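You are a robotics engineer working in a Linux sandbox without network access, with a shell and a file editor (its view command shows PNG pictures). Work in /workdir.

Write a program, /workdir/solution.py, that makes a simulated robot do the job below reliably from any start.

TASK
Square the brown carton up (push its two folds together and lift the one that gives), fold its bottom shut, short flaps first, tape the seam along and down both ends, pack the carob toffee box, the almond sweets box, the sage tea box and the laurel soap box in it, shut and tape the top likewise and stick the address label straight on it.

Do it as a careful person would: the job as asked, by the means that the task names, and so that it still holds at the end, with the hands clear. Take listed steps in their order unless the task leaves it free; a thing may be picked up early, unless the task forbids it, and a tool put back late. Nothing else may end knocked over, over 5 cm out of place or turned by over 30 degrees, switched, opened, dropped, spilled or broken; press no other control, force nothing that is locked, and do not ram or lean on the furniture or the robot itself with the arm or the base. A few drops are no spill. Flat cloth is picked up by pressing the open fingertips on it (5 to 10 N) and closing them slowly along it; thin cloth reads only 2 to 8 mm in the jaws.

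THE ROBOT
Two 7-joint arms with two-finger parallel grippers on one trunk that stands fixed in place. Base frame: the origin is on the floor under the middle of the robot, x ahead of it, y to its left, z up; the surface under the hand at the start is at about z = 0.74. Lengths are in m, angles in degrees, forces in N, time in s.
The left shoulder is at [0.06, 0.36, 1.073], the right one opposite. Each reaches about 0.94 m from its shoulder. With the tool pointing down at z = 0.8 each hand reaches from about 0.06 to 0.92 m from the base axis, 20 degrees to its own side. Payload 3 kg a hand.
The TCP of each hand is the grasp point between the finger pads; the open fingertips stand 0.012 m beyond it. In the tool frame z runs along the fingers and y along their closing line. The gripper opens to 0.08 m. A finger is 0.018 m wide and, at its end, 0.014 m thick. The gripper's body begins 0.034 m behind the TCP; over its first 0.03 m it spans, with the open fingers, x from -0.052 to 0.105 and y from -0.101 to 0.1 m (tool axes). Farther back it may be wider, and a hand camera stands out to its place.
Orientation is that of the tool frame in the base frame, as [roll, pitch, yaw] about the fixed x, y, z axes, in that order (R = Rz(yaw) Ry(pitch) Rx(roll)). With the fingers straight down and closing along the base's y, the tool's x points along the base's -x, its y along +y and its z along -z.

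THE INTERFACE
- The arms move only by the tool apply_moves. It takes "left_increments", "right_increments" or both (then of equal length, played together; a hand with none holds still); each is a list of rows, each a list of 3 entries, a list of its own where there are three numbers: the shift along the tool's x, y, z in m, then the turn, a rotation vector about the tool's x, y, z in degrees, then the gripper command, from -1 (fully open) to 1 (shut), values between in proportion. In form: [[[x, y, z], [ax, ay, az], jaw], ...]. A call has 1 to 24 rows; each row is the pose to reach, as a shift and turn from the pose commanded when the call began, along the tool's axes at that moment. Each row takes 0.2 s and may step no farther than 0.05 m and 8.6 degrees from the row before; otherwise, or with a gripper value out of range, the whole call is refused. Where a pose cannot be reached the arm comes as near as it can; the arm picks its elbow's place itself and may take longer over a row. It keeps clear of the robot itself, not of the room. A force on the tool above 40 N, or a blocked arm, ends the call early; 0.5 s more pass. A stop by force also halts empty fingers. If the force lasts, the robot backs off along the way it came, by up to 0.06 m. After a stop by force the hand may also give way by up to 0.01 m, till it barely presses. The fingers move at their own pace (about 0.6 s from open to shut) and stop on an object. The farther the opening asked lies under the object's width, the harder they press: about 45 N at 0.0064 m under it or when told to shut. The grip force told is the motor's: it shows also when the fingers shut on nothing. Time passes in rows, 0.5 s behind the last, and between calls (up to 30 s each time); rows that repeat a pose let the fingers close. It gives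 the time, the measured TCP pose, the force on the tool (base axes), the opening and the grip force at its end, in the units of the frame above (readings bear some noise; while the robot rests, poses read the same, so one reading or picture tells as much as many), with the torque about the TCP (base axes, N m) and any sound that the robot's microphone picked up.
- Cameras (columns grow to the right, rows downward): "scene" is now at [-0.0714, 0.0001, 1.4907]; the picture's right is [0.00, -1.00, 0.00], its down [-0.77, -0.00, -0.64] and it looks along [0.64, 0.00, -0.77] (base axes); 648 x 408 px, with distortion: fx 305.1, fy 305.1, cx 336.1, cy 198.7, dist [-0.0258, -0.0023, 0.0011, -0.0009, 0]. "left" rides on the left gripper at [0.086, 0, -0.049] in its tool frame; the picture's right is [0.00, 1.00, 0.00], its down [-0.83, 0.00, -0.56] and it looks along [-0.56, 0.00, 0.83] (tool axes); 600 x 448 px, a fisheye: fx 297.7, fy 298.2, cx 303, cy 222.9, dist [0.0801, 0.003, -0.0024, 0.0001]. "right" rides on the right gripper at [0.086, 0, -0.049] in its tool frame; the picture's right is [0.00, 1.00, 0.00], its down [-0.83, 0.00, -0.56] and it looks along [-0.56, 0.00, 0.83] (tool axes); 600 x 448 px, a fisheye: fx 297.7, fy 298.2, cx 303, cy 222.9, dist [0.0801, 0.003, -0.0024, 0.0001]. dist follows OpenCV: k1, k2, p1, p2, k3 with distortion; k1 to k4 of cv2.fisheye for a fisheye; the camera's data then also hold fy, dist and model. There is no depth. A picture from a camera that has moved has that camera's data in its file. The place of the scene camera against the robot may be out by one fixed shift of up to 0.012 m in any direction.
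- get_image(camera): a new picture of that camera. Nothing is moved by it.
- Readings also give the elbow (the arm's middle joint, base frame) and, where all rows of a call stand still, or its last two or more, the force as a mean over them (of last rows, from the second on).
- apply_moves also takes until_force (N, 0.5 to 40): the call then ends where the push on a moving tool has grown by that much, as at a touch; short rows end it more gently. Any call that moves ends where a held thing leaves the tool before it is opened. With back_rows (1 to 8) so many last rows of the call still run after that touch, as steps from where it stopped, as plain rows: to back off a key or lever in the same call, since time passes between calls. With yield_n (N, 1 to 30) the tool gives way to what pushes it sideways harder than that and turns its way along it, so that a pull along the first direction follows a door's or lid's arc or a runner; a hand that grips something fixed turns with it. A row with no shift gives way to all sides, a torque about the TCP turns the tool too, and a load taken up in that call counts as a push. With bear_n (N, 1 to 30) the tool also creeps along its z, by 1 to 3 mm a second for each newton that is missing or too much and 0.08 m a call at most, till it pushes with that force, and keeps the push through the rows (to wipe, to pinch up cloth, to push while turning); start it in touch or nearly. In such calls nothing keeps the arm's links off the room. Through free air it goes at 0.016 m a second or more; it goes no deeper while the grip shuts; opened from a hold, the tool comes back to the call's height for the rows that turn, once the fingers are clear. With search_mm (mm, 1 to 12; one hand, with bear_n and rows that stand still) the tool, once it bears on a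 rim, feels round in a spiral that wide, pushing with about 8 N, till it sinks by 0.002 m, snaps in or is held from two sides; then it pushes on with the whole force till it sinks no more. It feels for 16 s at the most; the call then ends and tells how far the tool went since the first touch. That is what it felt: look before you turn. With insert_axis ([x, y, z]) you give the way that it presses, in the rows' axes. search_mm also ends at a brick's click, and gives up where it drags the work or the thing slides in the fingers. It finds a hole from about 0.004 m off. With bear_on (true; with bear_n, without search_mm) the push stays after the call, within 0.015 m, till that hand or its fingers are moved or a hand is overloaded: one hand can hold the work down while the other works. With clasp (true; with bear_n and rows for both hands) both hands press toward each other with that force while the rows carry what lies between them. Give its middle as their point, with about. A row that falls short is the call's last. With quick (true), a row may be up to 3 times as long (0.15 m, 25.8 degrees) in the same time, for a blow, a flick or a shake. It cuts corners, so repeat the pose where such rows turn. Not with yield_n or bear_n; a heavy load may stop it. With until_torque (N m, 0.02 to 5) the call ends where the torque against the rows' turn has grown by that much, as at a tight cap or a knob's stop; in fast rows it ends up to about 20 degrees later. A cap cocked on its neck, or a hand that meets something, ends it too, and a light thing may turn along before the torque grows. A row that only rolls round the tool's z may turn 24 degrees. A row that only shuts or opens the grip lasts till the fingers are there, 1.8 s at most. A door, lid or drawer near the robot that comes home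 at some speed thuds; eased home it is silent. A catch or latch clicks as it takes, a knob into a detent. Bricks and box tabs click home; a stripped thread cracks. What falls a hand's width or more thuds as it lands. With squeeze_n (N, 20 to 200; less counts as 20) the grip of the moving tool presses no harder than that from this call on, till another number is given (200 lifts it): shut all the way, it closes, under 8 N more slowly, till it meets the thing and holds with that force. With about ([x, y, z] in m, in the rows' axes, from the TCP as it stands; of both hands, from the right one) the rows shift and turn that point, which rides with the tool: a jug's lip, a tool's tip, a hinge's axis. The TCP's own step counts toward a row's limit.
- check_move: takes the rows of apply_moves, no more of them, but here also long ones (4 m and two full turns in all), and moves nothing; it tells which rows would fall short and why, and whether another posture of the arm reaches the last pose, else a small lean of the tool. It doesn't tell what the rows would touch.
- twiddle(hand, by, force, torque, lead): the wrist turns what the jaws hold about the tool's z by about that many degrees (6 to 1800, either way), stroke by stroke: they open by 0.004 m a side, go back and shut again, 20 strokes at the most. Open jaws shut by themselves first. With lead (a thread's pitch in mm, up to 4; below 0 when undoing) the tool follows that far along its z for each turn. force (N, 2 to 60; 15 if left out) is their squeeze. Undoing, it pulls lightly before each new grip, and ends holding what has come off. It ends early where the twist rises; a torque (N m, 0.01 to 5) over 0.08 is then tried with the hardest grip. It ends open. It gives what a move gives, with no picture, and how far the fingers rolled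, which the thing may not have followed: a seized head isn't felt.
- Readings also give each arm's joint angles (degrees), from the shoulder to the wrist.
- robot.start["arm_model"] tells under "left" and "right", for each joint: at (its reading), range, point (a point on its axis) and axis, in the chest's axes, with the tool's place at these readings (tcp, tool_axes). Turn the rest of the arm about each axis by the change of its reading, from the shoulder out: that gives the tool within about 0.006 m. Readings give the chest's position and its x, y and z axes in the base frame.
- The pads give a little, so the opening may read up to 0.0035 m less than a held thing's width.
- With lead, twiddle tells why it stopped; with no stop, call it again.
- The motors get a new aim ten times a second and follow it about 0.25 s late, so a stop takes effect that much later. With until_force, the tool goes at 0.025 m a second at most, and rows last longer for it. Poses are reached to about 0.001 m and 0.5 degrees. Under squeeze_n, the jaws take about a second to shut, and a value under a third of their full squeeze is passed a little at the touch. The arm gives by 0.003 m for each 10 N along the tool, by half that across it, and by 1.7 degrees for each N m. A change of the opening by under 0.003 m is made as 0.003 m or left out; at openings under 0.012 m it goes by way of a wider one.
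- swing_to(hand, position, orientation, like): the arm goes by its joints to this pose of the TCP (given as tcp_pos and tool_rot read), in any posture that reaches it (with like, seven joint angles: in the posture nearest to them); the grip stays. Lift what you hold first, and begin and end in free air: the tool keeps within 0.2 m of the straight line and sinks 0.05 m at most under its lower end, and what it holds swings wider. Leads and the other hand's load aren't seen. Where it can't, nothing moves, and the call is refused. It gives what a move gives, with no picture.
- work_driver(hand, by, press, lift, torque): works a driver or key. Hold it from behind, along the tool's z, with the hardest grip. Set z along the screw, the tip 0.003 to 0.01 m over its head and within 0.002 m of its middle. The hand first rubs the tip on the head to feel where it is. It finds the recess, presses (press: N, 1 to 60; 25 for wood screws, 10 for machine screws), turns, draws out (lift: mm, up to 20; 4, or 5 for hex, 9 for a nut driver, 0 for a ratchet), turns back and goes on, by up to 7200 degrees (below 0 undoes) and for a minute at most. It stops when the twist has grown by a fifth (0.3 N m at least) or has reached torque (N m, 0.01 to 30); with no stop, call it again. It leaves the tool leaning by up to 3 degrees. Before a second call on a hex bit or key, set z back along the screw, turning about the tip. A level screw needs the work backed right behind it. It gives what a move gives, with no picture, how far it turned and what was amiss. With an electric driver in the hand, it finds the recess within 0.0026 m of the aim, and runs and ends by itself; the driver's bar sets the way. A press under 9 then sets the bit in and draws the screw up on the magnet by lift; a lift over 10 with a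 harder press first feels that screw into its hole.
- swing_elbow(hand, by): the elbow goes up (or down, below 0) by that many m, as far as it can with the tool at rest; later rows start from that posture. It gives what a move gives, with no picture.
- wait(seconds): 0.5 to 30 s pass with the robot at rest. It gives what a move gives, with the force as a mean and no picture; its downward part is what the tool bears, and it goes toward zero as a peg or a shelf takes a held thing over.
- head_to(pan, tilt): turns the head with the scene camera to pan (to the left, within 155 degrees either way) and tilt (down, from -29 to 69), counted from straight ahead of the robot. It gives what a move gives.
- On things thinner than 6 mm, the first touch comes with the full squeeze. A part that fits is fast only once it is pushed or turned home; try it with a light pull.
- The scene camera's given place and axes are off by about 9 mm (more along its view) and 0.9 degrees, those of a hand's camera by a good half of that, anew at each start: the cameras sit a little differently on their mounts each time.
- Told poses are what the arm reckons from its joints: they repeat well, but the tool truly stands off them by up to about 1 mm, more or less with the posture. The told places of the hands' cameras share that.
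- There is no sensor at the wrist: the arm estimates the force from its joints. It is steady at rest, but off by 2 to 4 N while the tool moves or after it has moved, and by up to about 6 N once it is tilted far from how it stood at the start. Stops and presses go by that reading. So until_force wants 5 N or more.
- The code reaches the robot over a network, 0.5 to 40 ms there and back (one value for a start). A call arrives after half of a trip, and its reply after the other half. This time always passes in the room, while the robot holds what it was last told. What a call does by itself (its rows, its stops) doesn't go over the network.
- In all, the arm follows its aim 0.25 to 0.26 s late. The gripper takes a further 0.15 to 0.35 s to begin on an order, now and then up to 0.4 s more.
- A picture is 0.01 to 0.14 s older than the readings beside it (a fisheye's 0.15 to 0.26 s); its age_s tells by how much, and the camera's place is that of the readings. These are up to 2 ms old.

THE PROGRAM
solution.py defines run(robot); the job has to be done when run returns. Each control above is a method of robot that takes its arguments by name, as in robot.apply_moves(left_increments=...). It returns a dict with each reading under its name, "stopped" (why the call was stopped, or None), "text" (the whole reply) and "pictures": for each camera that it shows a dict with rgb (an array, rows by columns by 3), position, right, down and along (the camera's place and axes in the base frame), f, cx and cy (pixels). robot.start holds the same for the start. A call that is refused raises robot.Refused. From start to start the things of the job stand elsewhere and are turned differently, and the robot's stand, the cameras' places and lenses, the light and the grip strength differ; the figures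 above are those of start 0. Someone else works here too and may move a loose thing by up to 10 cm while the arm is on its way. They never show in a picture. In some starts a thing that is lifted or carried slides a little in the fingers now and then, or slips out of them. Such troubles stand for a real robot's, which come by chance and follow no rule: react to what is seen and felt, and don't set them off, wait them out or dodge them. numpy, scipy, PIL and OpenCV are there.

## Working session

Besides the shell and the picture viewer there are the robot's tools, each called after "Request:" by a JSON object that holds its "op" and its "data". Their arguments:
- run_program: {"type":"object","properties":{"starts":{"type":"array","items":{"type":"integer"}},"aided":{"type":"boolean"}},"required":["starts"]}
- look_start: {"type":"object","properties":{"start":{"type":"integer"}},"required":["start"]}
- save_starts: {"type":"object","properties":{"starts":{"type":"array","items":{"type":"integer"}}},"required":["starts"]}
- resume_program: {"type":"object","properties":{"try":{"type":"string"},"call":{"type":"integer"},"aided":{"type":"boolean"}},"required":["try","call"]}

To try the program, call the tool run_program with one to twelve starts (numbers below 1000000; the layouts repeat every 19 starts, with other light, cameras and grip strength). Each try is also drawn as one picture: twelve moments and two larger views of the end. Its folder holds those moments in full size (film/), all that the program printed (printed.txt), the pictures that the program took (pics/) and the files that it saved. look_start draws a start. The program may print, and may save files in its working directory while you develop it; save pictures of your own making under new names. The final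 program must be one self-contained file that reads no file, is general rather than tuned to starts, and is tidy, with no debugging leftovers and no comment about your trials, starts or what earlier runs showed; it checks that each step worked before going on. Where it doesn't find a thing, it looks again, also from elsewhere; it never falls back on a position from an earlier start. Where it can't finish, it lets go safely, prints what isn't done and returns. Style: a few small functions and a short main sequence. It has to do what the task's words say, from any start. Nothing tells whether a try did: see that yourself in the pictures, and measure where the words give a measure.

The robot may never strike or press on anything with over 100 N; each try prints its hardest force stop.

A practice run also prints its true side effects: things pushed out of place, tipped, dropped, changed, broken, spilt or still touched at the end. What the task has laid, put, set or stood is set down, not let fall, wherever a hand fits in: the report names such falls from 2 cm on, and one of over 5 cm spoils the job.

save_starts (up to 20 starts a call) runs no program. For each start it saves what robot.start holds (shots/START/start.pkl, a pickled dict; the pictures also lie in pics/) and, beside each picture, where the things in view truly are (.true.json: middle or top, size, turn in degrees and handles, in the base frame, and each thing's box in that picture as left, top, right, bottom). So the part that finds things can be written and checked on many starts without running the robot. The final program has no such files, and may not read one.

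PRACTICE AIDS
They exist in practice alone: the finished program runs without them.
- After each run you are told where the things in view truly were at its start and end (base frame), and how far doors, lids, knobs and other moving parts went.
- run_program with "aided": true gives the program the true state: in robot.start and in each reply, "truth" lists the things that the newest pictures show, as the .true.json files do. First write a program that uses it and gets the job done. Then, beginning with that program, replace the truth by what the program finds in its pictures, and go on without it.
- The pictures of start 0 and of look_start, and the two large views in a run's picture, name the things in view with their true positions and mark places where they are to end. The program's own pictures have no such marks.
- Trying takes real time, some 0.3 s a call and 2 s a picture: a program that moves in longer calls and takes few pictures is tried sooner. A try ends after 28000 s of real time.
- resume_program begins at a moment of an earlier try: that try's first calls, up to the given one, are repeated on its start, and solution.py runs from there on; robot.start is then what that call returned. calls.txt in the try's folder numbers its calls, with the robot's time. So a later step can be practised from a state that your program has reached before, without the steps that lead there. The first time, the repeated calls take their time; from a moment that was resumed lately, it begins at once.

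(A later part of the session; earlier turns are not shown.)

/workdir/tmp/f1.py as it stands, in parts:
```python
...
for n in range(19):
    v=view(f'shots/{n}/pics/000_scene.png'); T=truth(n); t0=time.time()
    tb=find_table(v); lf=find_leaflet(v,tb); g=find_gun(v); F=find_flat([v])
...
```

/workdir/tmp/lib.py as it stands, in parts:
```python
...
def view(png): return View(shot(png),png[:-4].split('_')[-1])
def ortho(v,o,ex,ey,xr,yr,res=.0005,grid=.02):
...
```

```bash
cd /workdir && cat tmp/lib.py tmp/cal2.py last.sh pics.sh; cat exp/collect.py
```

```text
import json,glob,pickle,sys,os
exec(open('/workdir/src/motion.py').read()); exec(open('/workdir/src/reach.py').read()); exec(open('/workdir/src/camera.py').read())
np.set_printoptions(precision=4,suppress=True,linewidth=180)
def shot(png):
    d=json.load(open(png[:-4]+'.json')); d['rgb']=cv2.imread(png)[:,:,::-1].copy(); return d
def view(png): return View(shot(png),png[:-4].split('_')[-1])
def ortho(v,o,ex,ey,xr,yr,res=.0005,grid=.02):
    xs=np.arange(xr[0],xr[1],res); ys=np.arange(yr[1],yr[0],-res)
    P=np.asarray(o)+xs[None,:,None]*np.asarray(ex)+ys[:,None,None]*np.asarray(ey)
    im=cv2.remap(v.rgb,v.pixels(P),None,cv2.INTER_LINEAR).astype(np.uint8)[:,:,::-1].copy()
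    if grid:
        ov=im.copy()
        for g in np.arange(np.ceil(xr[0]/grid),xr[1]/grid):
            c=int(round((g*grid-xr[0])/res)); cv2.line(ov,(c,0),(c,im.shape[0]),(255,255,0),1); cv2.putText(im,'%d'%round(g*grid*1000),(c+2,10),0,.35,(0,255,255),1);cv2.putText(ov,'%d'%round(g*grid*1000),(c+2,10),0,.35,(0,255,255),1)
        for g in np.arange(np.ceil(yr[0]/grid),yr[1]/grid):
            c=int(round((yr[1]-g*grid)/res)); cv2.line(ov,(0,c),(im.shape[1],c),(255,255,0),1); cv2.putText(im,'%d'%round(g*grid*1000),(2,c-2),0,.35,(0,255,255),1);cv2.putText(ov,'%d'%round(g*grid*1000),(2,c-2),0,.35,(0,255,255),1)
        im=cv2.addWeighted(im,.75,ov,.25,0)
    return im
def lastrun(): return sorted(glob.glob('/workdir/runs/*'))[-1]
def runpics(d=None,pat=''): return [f for f in sorted(glob.glob((d or lastrun())+'/pics/*'+pat+'.png')) if '/000_' not in f]
exec(open('/workdir/src/strokes.py').read())

S0=pickle.load(open('/workdir/shots/2/start.pkl','rb'))
class Dry:
    def __init__(s): s.start=S0
    def wait(s,**k): return dict(S0)
def dry(ql=None,qr=None):
    a=Arms(Dry())
    for h,q in (('left',ql),('right',qr)):
        if q is not None:
            a.reading[h+'_joint angles']=list(q); p,R=a.links[h].forward(np.array(q,float)[None])[:2]; a.aimed[h]=pose(p[0],R[0])
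    return a
def leaflet(x,y,yaw=0): return (pose([x,y,.74],turn(Z,yaw))@pose([.068,0,.133],turn(Y,27)),np.array([.003,.21,.15]))
def from_run(run,n):
    log=pickle.load(open(glob.glob('/workdir/runs/%03d_*'%run)[0]+'/log.pkl','rb')); o=[l for l in log if l[0]<=n and 't' in l[2]][-1][2]
    return dry(o['left_joint angles'],o['right_joint angles'])
def trace(a,h,steps,q=None):
    L=a.links[h]; q=(a.joints(h) if q is None else np.array(q,float))[None]
    p,R=L.forward(q)[:2]; last=pose(p[0],R[0])
    for st in steps:
        if h in st:
            t,m=L.follow(q,[last,st[h]],list(a.blocks.values())); q=t[:,-1]; last=st[h]; print(h,last[:3,3].round(3),q[0].round(),m.round(2))
exec(open('/workdir/src/sight.py').read())
def truth(n):
    T={}
    for c in ('scene','left','right'):
        t=json.load(open(f'/workdir/shots/{n}/pics/000_{c}.true.json')); t=t if isinstance(t,list) else t.get('things',t); T.update({x['name']:x for x in t})
    return T
def err(P,t,off=0,mod=360):
    if P is None: return 'NONE'
    if t is None: return '?%.2f,%.2f,%d'%(*P[:2,3],bearing(P[:,0]))
    return '%d,%d,%d'%(*np.round((P[:2,3]-t['centre'][:2])*1000),round((bearing(P[:,0])-t['yaw']-off+mod/2)%mod-mod/2))
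def parts(L,q,path,blocks=()):
    out=[]; k=0
    for k,(A,B) in enumerate(zip(path,path[1:])):
        d,an=gap(A,B); c=int(np.ceil(max(d/.03,an/6)))
        for i in range(c):
            b=q; q,miss=L.toward(q,blend(A,B,(i+1)/c),3); bl=L.balls(q); arm,hand=bl[:,:11],bl[:,11:]
            out.append((k+1,np.column_stack([(np.minimum(q-L.limits[0],L.limits[1]-q)-1)/15,1-miss/.002,clearance(arm,ROOM+list(blocks))/.04,clearance(hand,list(blocks))/.02,apart(arm[:,:3],hand)/.03,2-np.abs(q-b).max(1)/18]),q))
    return out
NM=['j1','j2','j3','j4','j5','j6','j7','miss','room','hand','self','jump']
def why(L,path,blocks=(),count=400):
    q=L.postures(path[0],count)
    if not len(q): return -9,'none'
    o=parts(L,q,path,blocks); M=np.array([x[1] for x in o]); best=M.min((0,2)).argmax(); m=M[:,best]; t,c=np.unravel_index(m.argmin(),m.shape)
    return max(m.min(),-9),'%s@%d'%(NM[c],o[t][0])
def duo(a,steps,blocks=(),count=300):
    """best joint mark ignoring the approach, with the reason"""
    res={}
    for h,L in a.links.items():
        path=[[s[h] for s in steps if h in s][0]]
        for s in steps: path.append(s.get(h,path[-1]))
        q=L.postures(path[0],count)
        if not len(q): return -9,h[0]+':none'
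        tr,m=L.follow(q,path,list(blocks)); k=np.argsort(-m)[:20]
        if m.max()<0: w=why(L,path,blocks,count); return w[0],h[0]+':'+w[1]
        res[h]=(L.balls(tr[k]),m[k],tr[k],path)
    l,r=res['left'],res['right']; D=apart(l[0][:,None],r[0][None]); B=(D.min(-1)+.01)/.04
    M=np.minimum(np.minimum.outer(l[1],r[1]),B); i,j=np.unravel_index(M.argmax(),M.shape)
    if B[i,j]<=M[i,j]:
        t=D[i,j].argmin(); d=np.linalg.norm(l[0][i,t,:,None,:3]-r[0][j,t,None,:,:3],axis=-1)-l[0][i,t,:,None,3]-r[0][j,t,None,:,3]
        return M[i,j],'b@%d:%d-%d'%(t,*np.unravel_index(d.argmin(),d.shape))
    h,k=('left',i) if l[1][i]<r[1][j] else ('right',j)
    o=parts(a.links[h],res[h][2][k,:1],res[h][3],blocks); Mm=np.array([x[1][0] for x in o]); t,c=np.unravel_index(Mm.argmin(),Mm.shape)
    return M[i,j],'%s:%s@%d'%(h[0],NM[c],o[t][0])
exec(open('tmp/lib.py').read())
cams=('left','right','scene')
SZ={'ca':(.071,.038),'al':(.072,.0395),'sa':(.0625,.036),'la':(.067,.038),'ad':(.132,.088)}
def marks(v,T):
    w=((v.light>.2)&(v.mask('table')==0)).astype(np.uint8); out=[]
    for n,b in T.items():
        if n.endswith('box') or n=='address label':
            z=b['centre'][2]+b['size'][2]/2
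            for P,l,wd in v.blobs(w,z):
                if np.hypot(*(P[:2,3]-b['centre'][:2]))<.035 and abs(l/SZ[n[:2]][0]-1)<.09 and abs(wd/SZ[n[:2]][1]-1)<.09: out.append((n,z,unit((P[:3,3]-v.told[:3,3])@v.told[:3,:3])))
    return out
def bundle(vs,T,fixed=False):
    obs=[(v,*m) for v in vs for m in marks(v,T)]; names=sorted({o[1] for o in obs})
    def misses(p):
        N={c:nudge(p[6*k:6+6*k]) for k,c in enumerate(cams)}; r=[]
        for v,n,z,ray in obs:
            E=v.told@N[v.camera]; k=18+2*names.index(n); r.append(1500*(unit((np.r_[p[k:k+2],z]-E[:3,3])@E[:3,:3])-ray))
        return np.concatenate(r)
    sp=np.r_[np.tile(np.repeat([.004,.008],3),2),np.repeat([.01,.012],3),[.0003 if fixed else .05]*2*len(names)]
    g=np.r_[np.zeros(18),np.concatenate([T[n]['centre'][:2] for n in names])]
    p,sh=fit(misses,g,sp,(30,3,1)); m=misses(p)
    return p,(p-g)[18:],m,{c:nudge(p[6*k:6+6*k]) for k,c in enumerate(cams)},len(obs)
def show(p): return ' '.join(str(np.r_[p[6*k:3+6*k]*1000,np.degrees(p[3+6*k:6+6*k])].round(1)) for k in range(3))
if __name__=='__main__':
  for f in sorted(glob.glob('runs/053*/views.pkl')):
    out,T=pickle.load(open(f,'rb')); vs=[View(p,c) for tag,c,p,fr in out]; print(f)
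    for sel,fx in ((vs[:7],False),(vs,False),(vs,True)):
        p,e,m,N,n=bundle(sel,T,fx); print(n,'rms px %.2f'%(np.median(abs(m))/5*1.5),show(p),(e*1000).round(0).astype(int))
#!/bin/bash
cd /workdir; d=$(ls -d runs/* | tail -1); echo $d; tail -${1:-60} $d/log.txt | sed -E "s/ [bflr][bt]-?0\.[0-9]//g; s/'moves': 'turns', //; s/, 'shut_open.*//; s/ (bw|rw)[0-9.]+//g; s/ apply//; s/'name': 'brown carton//" | cut -c1-${W:-200}
#!/bin/bash
# pics.sh cols scale [pattern] [run]
cd /workdir; rm -f tmp/a.jpg; d=${4:-$(ls -d runs/* | tail -1)}; python3 tmp/mont.py $1 $2 $(ls $d/pics/*.png | grep -v /000_ | grep -E "${3:-.}")
def main(r):
    a=Arms(r); r.verbose=0; out=[]
    def pic(tag,cam):
        p=a.picture(cam); out.append((tag,cam,p,dict(r.fresh)))
    t0=time.time()
    a.go(**{h:pose([.48,-SIDE[h]*.46,1.16],a.aimed[h][:3,:3]) for h in HANDS},step=.045)
    r.head_to(pan=-5,tilt=52); pic('survey','scene')
    c=np.array(r.truth['brown carton']['centre']); c=c+turn(Z,r.truth['brown carton']['yaw'])@X*.075; c[0]=np.clip(c[0],.42,.5)
    steps=[]
    for phi,z in ((0,1.06),(-45,1.14),(45,1.06)):
        d=turn(Z,phi)@Y
        steps.append({h:pose(np.r_[c[:2],z]-SIDE[h]*.19*d,aim(-Z,-SIDE[h]*d)) for h in HANDS})
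    a.ready(steps)
    for st in steps:
        a.go(**st,step=.045)
        for h in HANDS: pic('flat',h)
    r.head_to(pan=-5,tilt=52); pic('flat','scene')
    a.withdraw()
    for n in ('carob toffee box','almond sweets box','sage tea box','laurel soap box'):
        t=r.truth[n]; p=np.array(t['centre'])+.13*Z
        opts=[alone(h,[pose(p,aim(-Z,turn(Z,t['yaw']+f)@X))]*2) for h in ('left',) for f in (0,180)]
        m=[a.plan(o)[0] for o in opts]; print(n,np.round(m,2))
        if max(m)>0: a.ready(opts[np.argmax(m)]); pic(n,'left')
    t=r.truth['label feeder']; F=pose(t['centre'],turn(Z,t['yaw']+90))
    T=F@pose([-.14,0,.17],aim(X-Z,Y))
    opts=[alone('left',[F@pose([-.14,0,.17],aim(X-Z,s*Y))]*2) for s in (1,-1)]
    m=[a.plan(o)[0] for o in opts]; print('label',np.round(m,2))
    if max(m)>0: a.ready(opts[np.argmax(m)]); pic('label','left')
    g=r.truth.get('red tape gun')
    if g:
        T=pose(g['centre'],turn(Z,g['yaw']))@GRIP
        a.ready(alone('right',[shifted(T,Z*.2)]*2)); pic('gun','right')
        a.go(right=shifted(T,Z*.1)); pic('gun','right')
    pickle.dump((out,r.truth),open('views.pkl','wb')); print('t',a.reading['t'],'real',time.time()-t0)
```

```bash
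cd /workdir && for f in e21 e22 e23 e24 e25; do echo "#### $f"; cat exp/$f.py; done; cat tmp/scan9.py
```

```text
#### e21
def main(r):
    a=Arms(r); r.verbose=1
    C=pose([.468,-.099,.833],turn(Z,230)); start4(a,C,.07)
    a.go(right=pose([.5,-.36,1.05],a.aimed['right'][:3,:3]),step=.04)
    B={'sage tea box':(.52,.331,0,.04,1,0),'almond sweets box':(.42,.371,0,.036,-1,0),'laurel soap box':(.62,.33,0,.03,1,.04),'carob toffee box':(.296,.278,166,.032,-1,.036)}
    for name,(x,y,yaw,high,end,under) in B.items():
        a.opening['left']=.075
        z=max(.803,.748+under+high+.002)
        P=C@pose([end*.042,0,z-.833],aim(-Z,-end*X))
        best=None
        for f in (0,180):
            G=pose([x,y,.74+high+.001],aim(-Z,turn(Z,yaw+f)@X)); G2=pose([x,y,.97],G[:3,:3]); P2=shifted(P,(.97-z)*Z)
            st=alone('left',[shifted(G,.1*Z),G,G2,P2,P]); m=a.plan(st,['carton'])[0]; print(f,m)
            if best is None or m>best[0]: best=(m,G,G2,P2,st)
        m,G,G2,P2,st=best
        a.ready(st if m>0 else st[:3],['carton'])
        a.go(left=shifted(G,.03*Z),step=.03); a.go(left=G,step=.008); a.jaws(20,left=0); a.go(left=G2,step=.03)
        a.ready(alone('left',[P2,P]),['carton'])
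        a.go(left=shifted(P,(.86-z)*Z),step=.025); a.go(left=shifted(P,.008*Z),step=.008); a.go(left=P,step=.004); r.show(name)
        a.jaws(left=.062); r.show(name); a.go(left=P2,step=.02); r.show(name,'left wall')
    a.picture('left'); r.show('box')
#### e22
def take_gun(a,r):
    a.opening['right']=.045
    g=r.truth['red tape gun']; T=pose(g['centre'],turn(Z,g['yaw']))@GRIP
    a.ready(alone('right',[shifted(T,Z*.2),T,shifted(T,Z*.28)]),['carton'])
    a.go(right=shifted(T,Z*.06),step=.03); a.go(right=T,step=.007)
    a.jaws(200,right=0); assert a.width('right')>.018
    a.go(right=shifted(T,Z*.05),step=.01); a.go(right=shifted(T,Z*.28),step=.03); a.links['right'].load=gun_balls()
    return T
def tape(a,r,C):
    def where(): print('   F',(C[:3,:3].T@a.force('right')).round(1),'roller',((np.linalg.inv(C)@a.at('right')@np.linalg.inv(GRIP))@np.r_[ROLLER,1])[:3],(np.linalg.inv(C)@np.r_[r.truth['brown carton']['centre'],1])[:2])
    ho,pi,f,s=seam_holding(C),pinning(C),first_end(C),second_end(C)
    a.opening['left']=.064
    a.ready(alone('left',ho[:4])+alone('right',f)+alone('left',ho[4:])+alone('right',s[:1])+alone('left',pi[:5])+alone('right',s[1:])+alone('left',pi[5:]),['carton'])
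    a.go(left=ho[1:3]); a.go(left=ho[3],step=.005)
    a.go(right=f[1:3]); a.go(right=f[3],step=.004); where(); a.go(right=f[4:],step=.006,swivel=3); where()
    a.go(left=ho[4:],step=.025); a.go(right=s[0],step=.01); where()
    a.go(left=pi[:2],step=.035); a.go(left=pi[2:4]); a.go(left=pi[4],step=.004)
    a.go(right=s[1:6],step=.006,swivel=3); where(); a.go(right=s[6],step=.006); where(); a.heard=''
    for T in s[7:9]:
        if 'snap' not in a.heard: a.go(right=T,swivel=2); where()
    a.go(right=s[9:],step=.02); a.go(left=pi[5])
def put_gun(a,T):
    a.ready(alone('right',[shifted(T,.2*Z),shifted(T,.06*Z)]),['carton'])
    a.go(right=shifted(T,.06*Z),step=.03); a.go(right=shifted(T,.008*Z),step=.008); a.go(right=shifted(T,.002*Z),step=.003)
    a.jaws(right=.05); a.go(right=shifted(T,.06*Z),step=.015); a.links['right'].load=HAND_BALLS; a.go(right=shifted(T,.25*Z),step=.04)
def main(r):
    a=Arms(r); r.verbose=1
    C=pose([.469,-.098,.833],turn(Z,230)); start4(a,C,.07)
    a.go(left=pose([.55,.45,1.1],a.aimed['left'][:3,:3]),step=.04)
    x,y,yaw,high,end,under=(.296,.278,166,.032,-1,.035)
    a.opening['right']=.075; z=.748+under+high+.002
    P=C@pose([end*.042,0,z-.833],aim(-Z,-end*X)); opts=[]
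    for f in (0,180):
        G=pose([x,y,.74+high+.001],aim(-Z,turn(Z,yaw+f)@X)); G2=pose([x,y,.97],G[:3,:3]); P2=shifted(P,(.97-z)*Z)
        opts.append(alone('right',[shifted(G,.1*Z),G,G2,P2,P]))
    st=max(opts,key=lambda st:a.plan(st,['carton'])[0]); G,G2=st[1]['right'],st[2]['right']
    a.ready(st,['carton'])
    a.go(right=shifted(G,.03*Z),step=.03); a.go(right=G,step=.008); a.jaws(20,right=0); a.go(right=[G2,P2],step=.03)
    a.go(right=shifted(P,(.86-z)*Z),step=.025); a.go(right=P,step=.006); a.jaws(right=.062); a.go(right=P2,step=.02); a.picture('right')
    a.opening.update(left=.012,right=.012)
    sh=together(lambda C,h:short_folding(C,h,.011),C); lo=long_flaps(C); ho=alone('right',long_folding(C,'right')[:1])+alone('left',short_holding(C))
    a.ready(sh+ho+lo,['carton'])
    a.play(sh[1:4]); a.play(sh[4:6]); a.play(sh[6:7],step=.005); a.play(sh[7:])
    a.opening.update(left=.08)
    a.play(ho[:2],step=.04); a.play(ho[2:])
    a.play(lo[:8]); a.play(lo[8:10]); a.opening.update(left=.012); a.play(lo[10:-1]); a.play(lo[-1:]); r.show('left wall')
    T=take_gun(a,r); tape(a,r,C); start4(a,C,0); put_gun(a,T); a.picture('scene'); a.picture('left')
#### e23
def slanted(F,point,side,pitch=45):
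    k=np.radians(pitch)
    return F@pose(point,aim(X*np.cos(k)-Z*np.sin(k),side*Y))
def main(r):
    a=Arms(r); r.verbose=1
    C=pose([.471,-.0975,.833],turn(Z,230)); start4(a,C,0)
    a.opening.update(left=.08,right=.08)
    st=[{'left':leaning(C,[-.14,0,.06],-X,0),'right':leaning(C,[.14,0,.06],X,0)}]*2
    a.ready(st,['carton']); a.picture('left'); a.picture('right')
    F=pose([.502,.131,.815])   # front edge of feeder, x into the feeder
    a.opening.update(left=.05)
    opts=[alone('left',[slanted(F,p,side) for p in ([-.06,0,.1],[-.045,0,.03],[-.0127,0,.0127],[-.05,0,.06],[-.07,0,.15])]) for side in (1,-1)]
    print([a.plan(o,['feeder'])[0] for o in opts])
    st=max(opts,key=lambda st:a.plan(st,['feeder'])[0]); w=[s['left'] for s in st]
    E=pose([.47,-.07,.9],aim(-Z*.9+Y*.4,-Y))
    a.ready(st+alone('right',[E,E]),['feeder'])
    a.go(left=w[1]); a.go(left=w[2],step=.006); a.picture('right'); a.picture('left')
    a.jaws(20,left=0); a.picture('right'); r.show('label')
    a.go(left=blend(w[2],w[3],.4),step=.004); a.picture('right'); r.show('label')
    a.go(left=w[3],step=.004); a.picture('right'); r.show('label')
    a.go(left=w[4],step=.006); a.picture('right'); a.picture('left'); r.show('label')
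#### e24
def slanted(F,point,side,pitch=45):
    k=np.radians(pitch)
    return F@pose(point,aim(X*np.cos(k)-Z*np.sin(k),side*Y))
def course(C,d,n,side):
    F=C@pose([0,n,.002],turn(Z,90-90*d))
    lay=[slanted(F,[s,0,h],side) for s,h in ((-.013,.16),(-.013,.095),(-.031,.066),(-.043,.043),(-.05,.024))]
    off=[slanted(F,[s,0,h],side) for s,h in ((-.075,.026),(-.11,.06),(-.13,.16))]
    H=lambda s,n,h:leaning(F,[s,n,h],X,20,(.009,0))
    press=[H(.1,0,.14),H(.04,0,.03),H(.04,0,-.002)]
    return F,lay,off,press,H
def main(r):
    a=Arms(r); r.verbose=1
    C=pose([.471,-.0975,.833],turn(Z,230)); start4(a,C,0)
    a.opening.update(left=0,right=.03)
    side=int(np.sign(a.at('left')[1,0])); opts=[]
    for d in (1,-1):
        for n in (.036,-.036):
            F,lay,off,press,H=course(C,d,n,side)
            st=alone('left',lay)+alone('right',press)+alone('left',off)
            opts.append((a.plan(st,['carton'])[0],d,n,st)); print(d,n,a.why)
    m,d,n,st=max(opts,key=lambda o:o[0]); F,lay,off,press,H=course(C,d,n,side)
    def where():
        t=r.fresh.get('address label')
        if t: print('   label',(np.linalg.inv(F)@np.r_[t['centre'],1])[:3],t['yaw'],t['tilt'],t['foot_top_z'])
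    a.ready(st,['carton']); where()
    a.go(left=lay[1]); where(); a.go(left=lay[2:],step=.008); where(); a.picture('right')
    a.go(right=press[1]); a.go(right=press[2],step=.004); where()
    a.jaws(left=.014); where(); a.picture('left'); a.go(left=off[0],step=.004); where(); a.picture('left'); a.go(left=off[1:]); where(); a.picture('left')
    a.go(right=[H(.04,0,.0)]+[H(-.05,0,0)],step=.01); a.go(right=H(0,0,.12)); where(); a.picture('right')
#### e25
def main(r):
    a=Arms(r); r.verbose=1
    C=pose([.469,-.098,.833],turn(Z,230)); start4(a,C,0); a.links['right'].load=gun_balls()
    ho,pi,f,s=seam_holding(C),pinning(C),first_end(C),second_end(C)
    a.opening['left']=.064; a.aimed['left']=ho[3]; a.aimed['right']=f[0]
    P=lambda s,h,al:rolling(C,s,h,al)
    def go(*w,step=.006):
        r.verbose=0; a.heard=''; a.go(right=[P(*p) for p in w],step=step,swivel=3)
        print(w[-1],'F',(C[:3,:3].T@a.force('right')).round(1),'roller',((np.linalg.inv(C)@a.at('right')@np.linalg.inv(GRIP))@np.r_[ROLLER,1])[[0,2]],'w',round(a.width('right')*1000,1),a.heard)
    go((-.135,-.03,0),(-.125,-.05,0),step=.015); go((-.111,-.05,0),step=.004)
    for h in (-.045,-.035,-.02,-.01,0): go((-.111,h,0))
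    go((-.109,.007,2)); go((-.104,.011,5)); go((-.095,.01,8)); go((-.08,.009,10))
    a.go(left=ho[4:],step=.025); go((.085,.009,10),step=.01)
    a.go(left=pi[:2],step=.035); a.go(left=pi[2:4]); a.go(left=pi[4],step=.004)
    for p in ((.1,.009,20),(.106,.008,35),(.108,.005,48),(.107,-.002,55),(.106,-.01,55),(.106,-.02,55),(.106,-.035,55),(.106,-.05,55),(.106,-.066,55),(.108,-.066,47),(.11,-.066,40)): go(p)
    go((.14,-.06,38),(.15,.1,20),step=.02); a.go(left=pi[5]); a.picture('left'); a.go(right=shifted(a.aimed['right'],[.05,-.15,.05]),step=.04); a.picture('scene')
exec(open('tmp/lib.py').read())
a=dry()
f=lambda st:'%5.2f %-10s'%duo(a,st,count=200)
for h in map(int,sys.argv[1:]):
  for x in (.36,.42,.48,.54):
    for y in (-.05,-.15,-.25):
        F=level(x,y,TABLE,h)
        print(h,x,y,f(opening(F)),f(overbending(F,31)),'|',*[f(both(rolling_over,level(x,y,.819,h),level(x+.02,y,.8645,h),l,.104)) for l in (20,35,50,65)],'|',f(both(carrying,level(x+.02,y,.907,h),level(.47,y/2-.08,.907,-145))),flush=True)
```

View /workdir/start0/pics/000_scene.png

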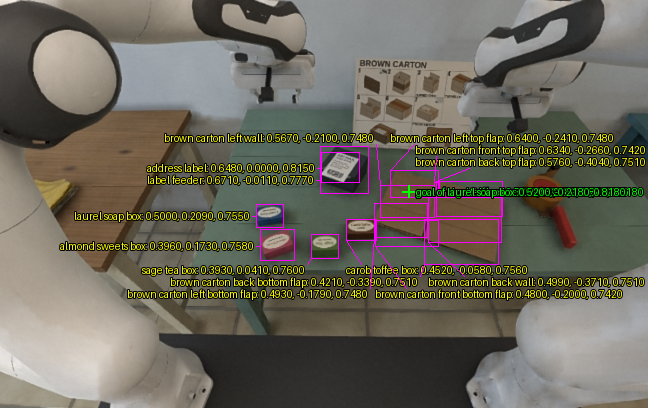

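```bash
cd /workdir && cat tmp/f1.py | head -40; cat > tmp/ov.py <<'EOF'
exec(open('tmp/lib.py').read())
ims=[]
for n in range(19):
    v=view(f'shots/{n}/pics/000_scene.png')
    im=ortho(v,[0,0,.745],-Y,X,(-.55,.8),(.15,1.0),.0035,0)
    def P(x,y): return (int((-y+.55)/.0035),int((1.0-x)/.0035))
    cv2.circle(im,P(.48,-.15),3,(0,0,255),-1); cv2.putText(im,str(n),(5,20),0,.7,(0,255,255),2)
    ims.append(im)
ims.append(ims[0]*0)
cv2.imwrite('tmp/a.jpg',np.vstack([np.hstack(ims[i:i+4]) for i in range(0,20,4)]))
EOF
OMP_NUM_THREADS=1 python3 tmp/ov.py
```

```text
exec(open('tmp/lib.py').read())
import time
L={}
for n in range(19):
    v=view(f'shots/{n}/pics/000_scene.png'); T=truth(n); t0=time.time()
    tb=find_table(v); lf=find_leaflet(v,tb); g=find_gun(v); F=find_flat([v])
    print(n,*[k[:2]+':'+err(find_box(v,k),T.get(k),0,180) for k in BOXES],'lab:'+err(find_label(v),T.get('address label'),90),'gun:'+err(g,T.get('red tape gun')),'flat:'+err(F,T['brown carton']),'leaf:'+err(lf,None),'%.1fs'%(time.time()-t0))
    L[n]=dict(table=tb,leaflet=lf,gun=g,label=find_label(v))
pickle.dump(L,open('tmp/found.pkl','wb'))
```

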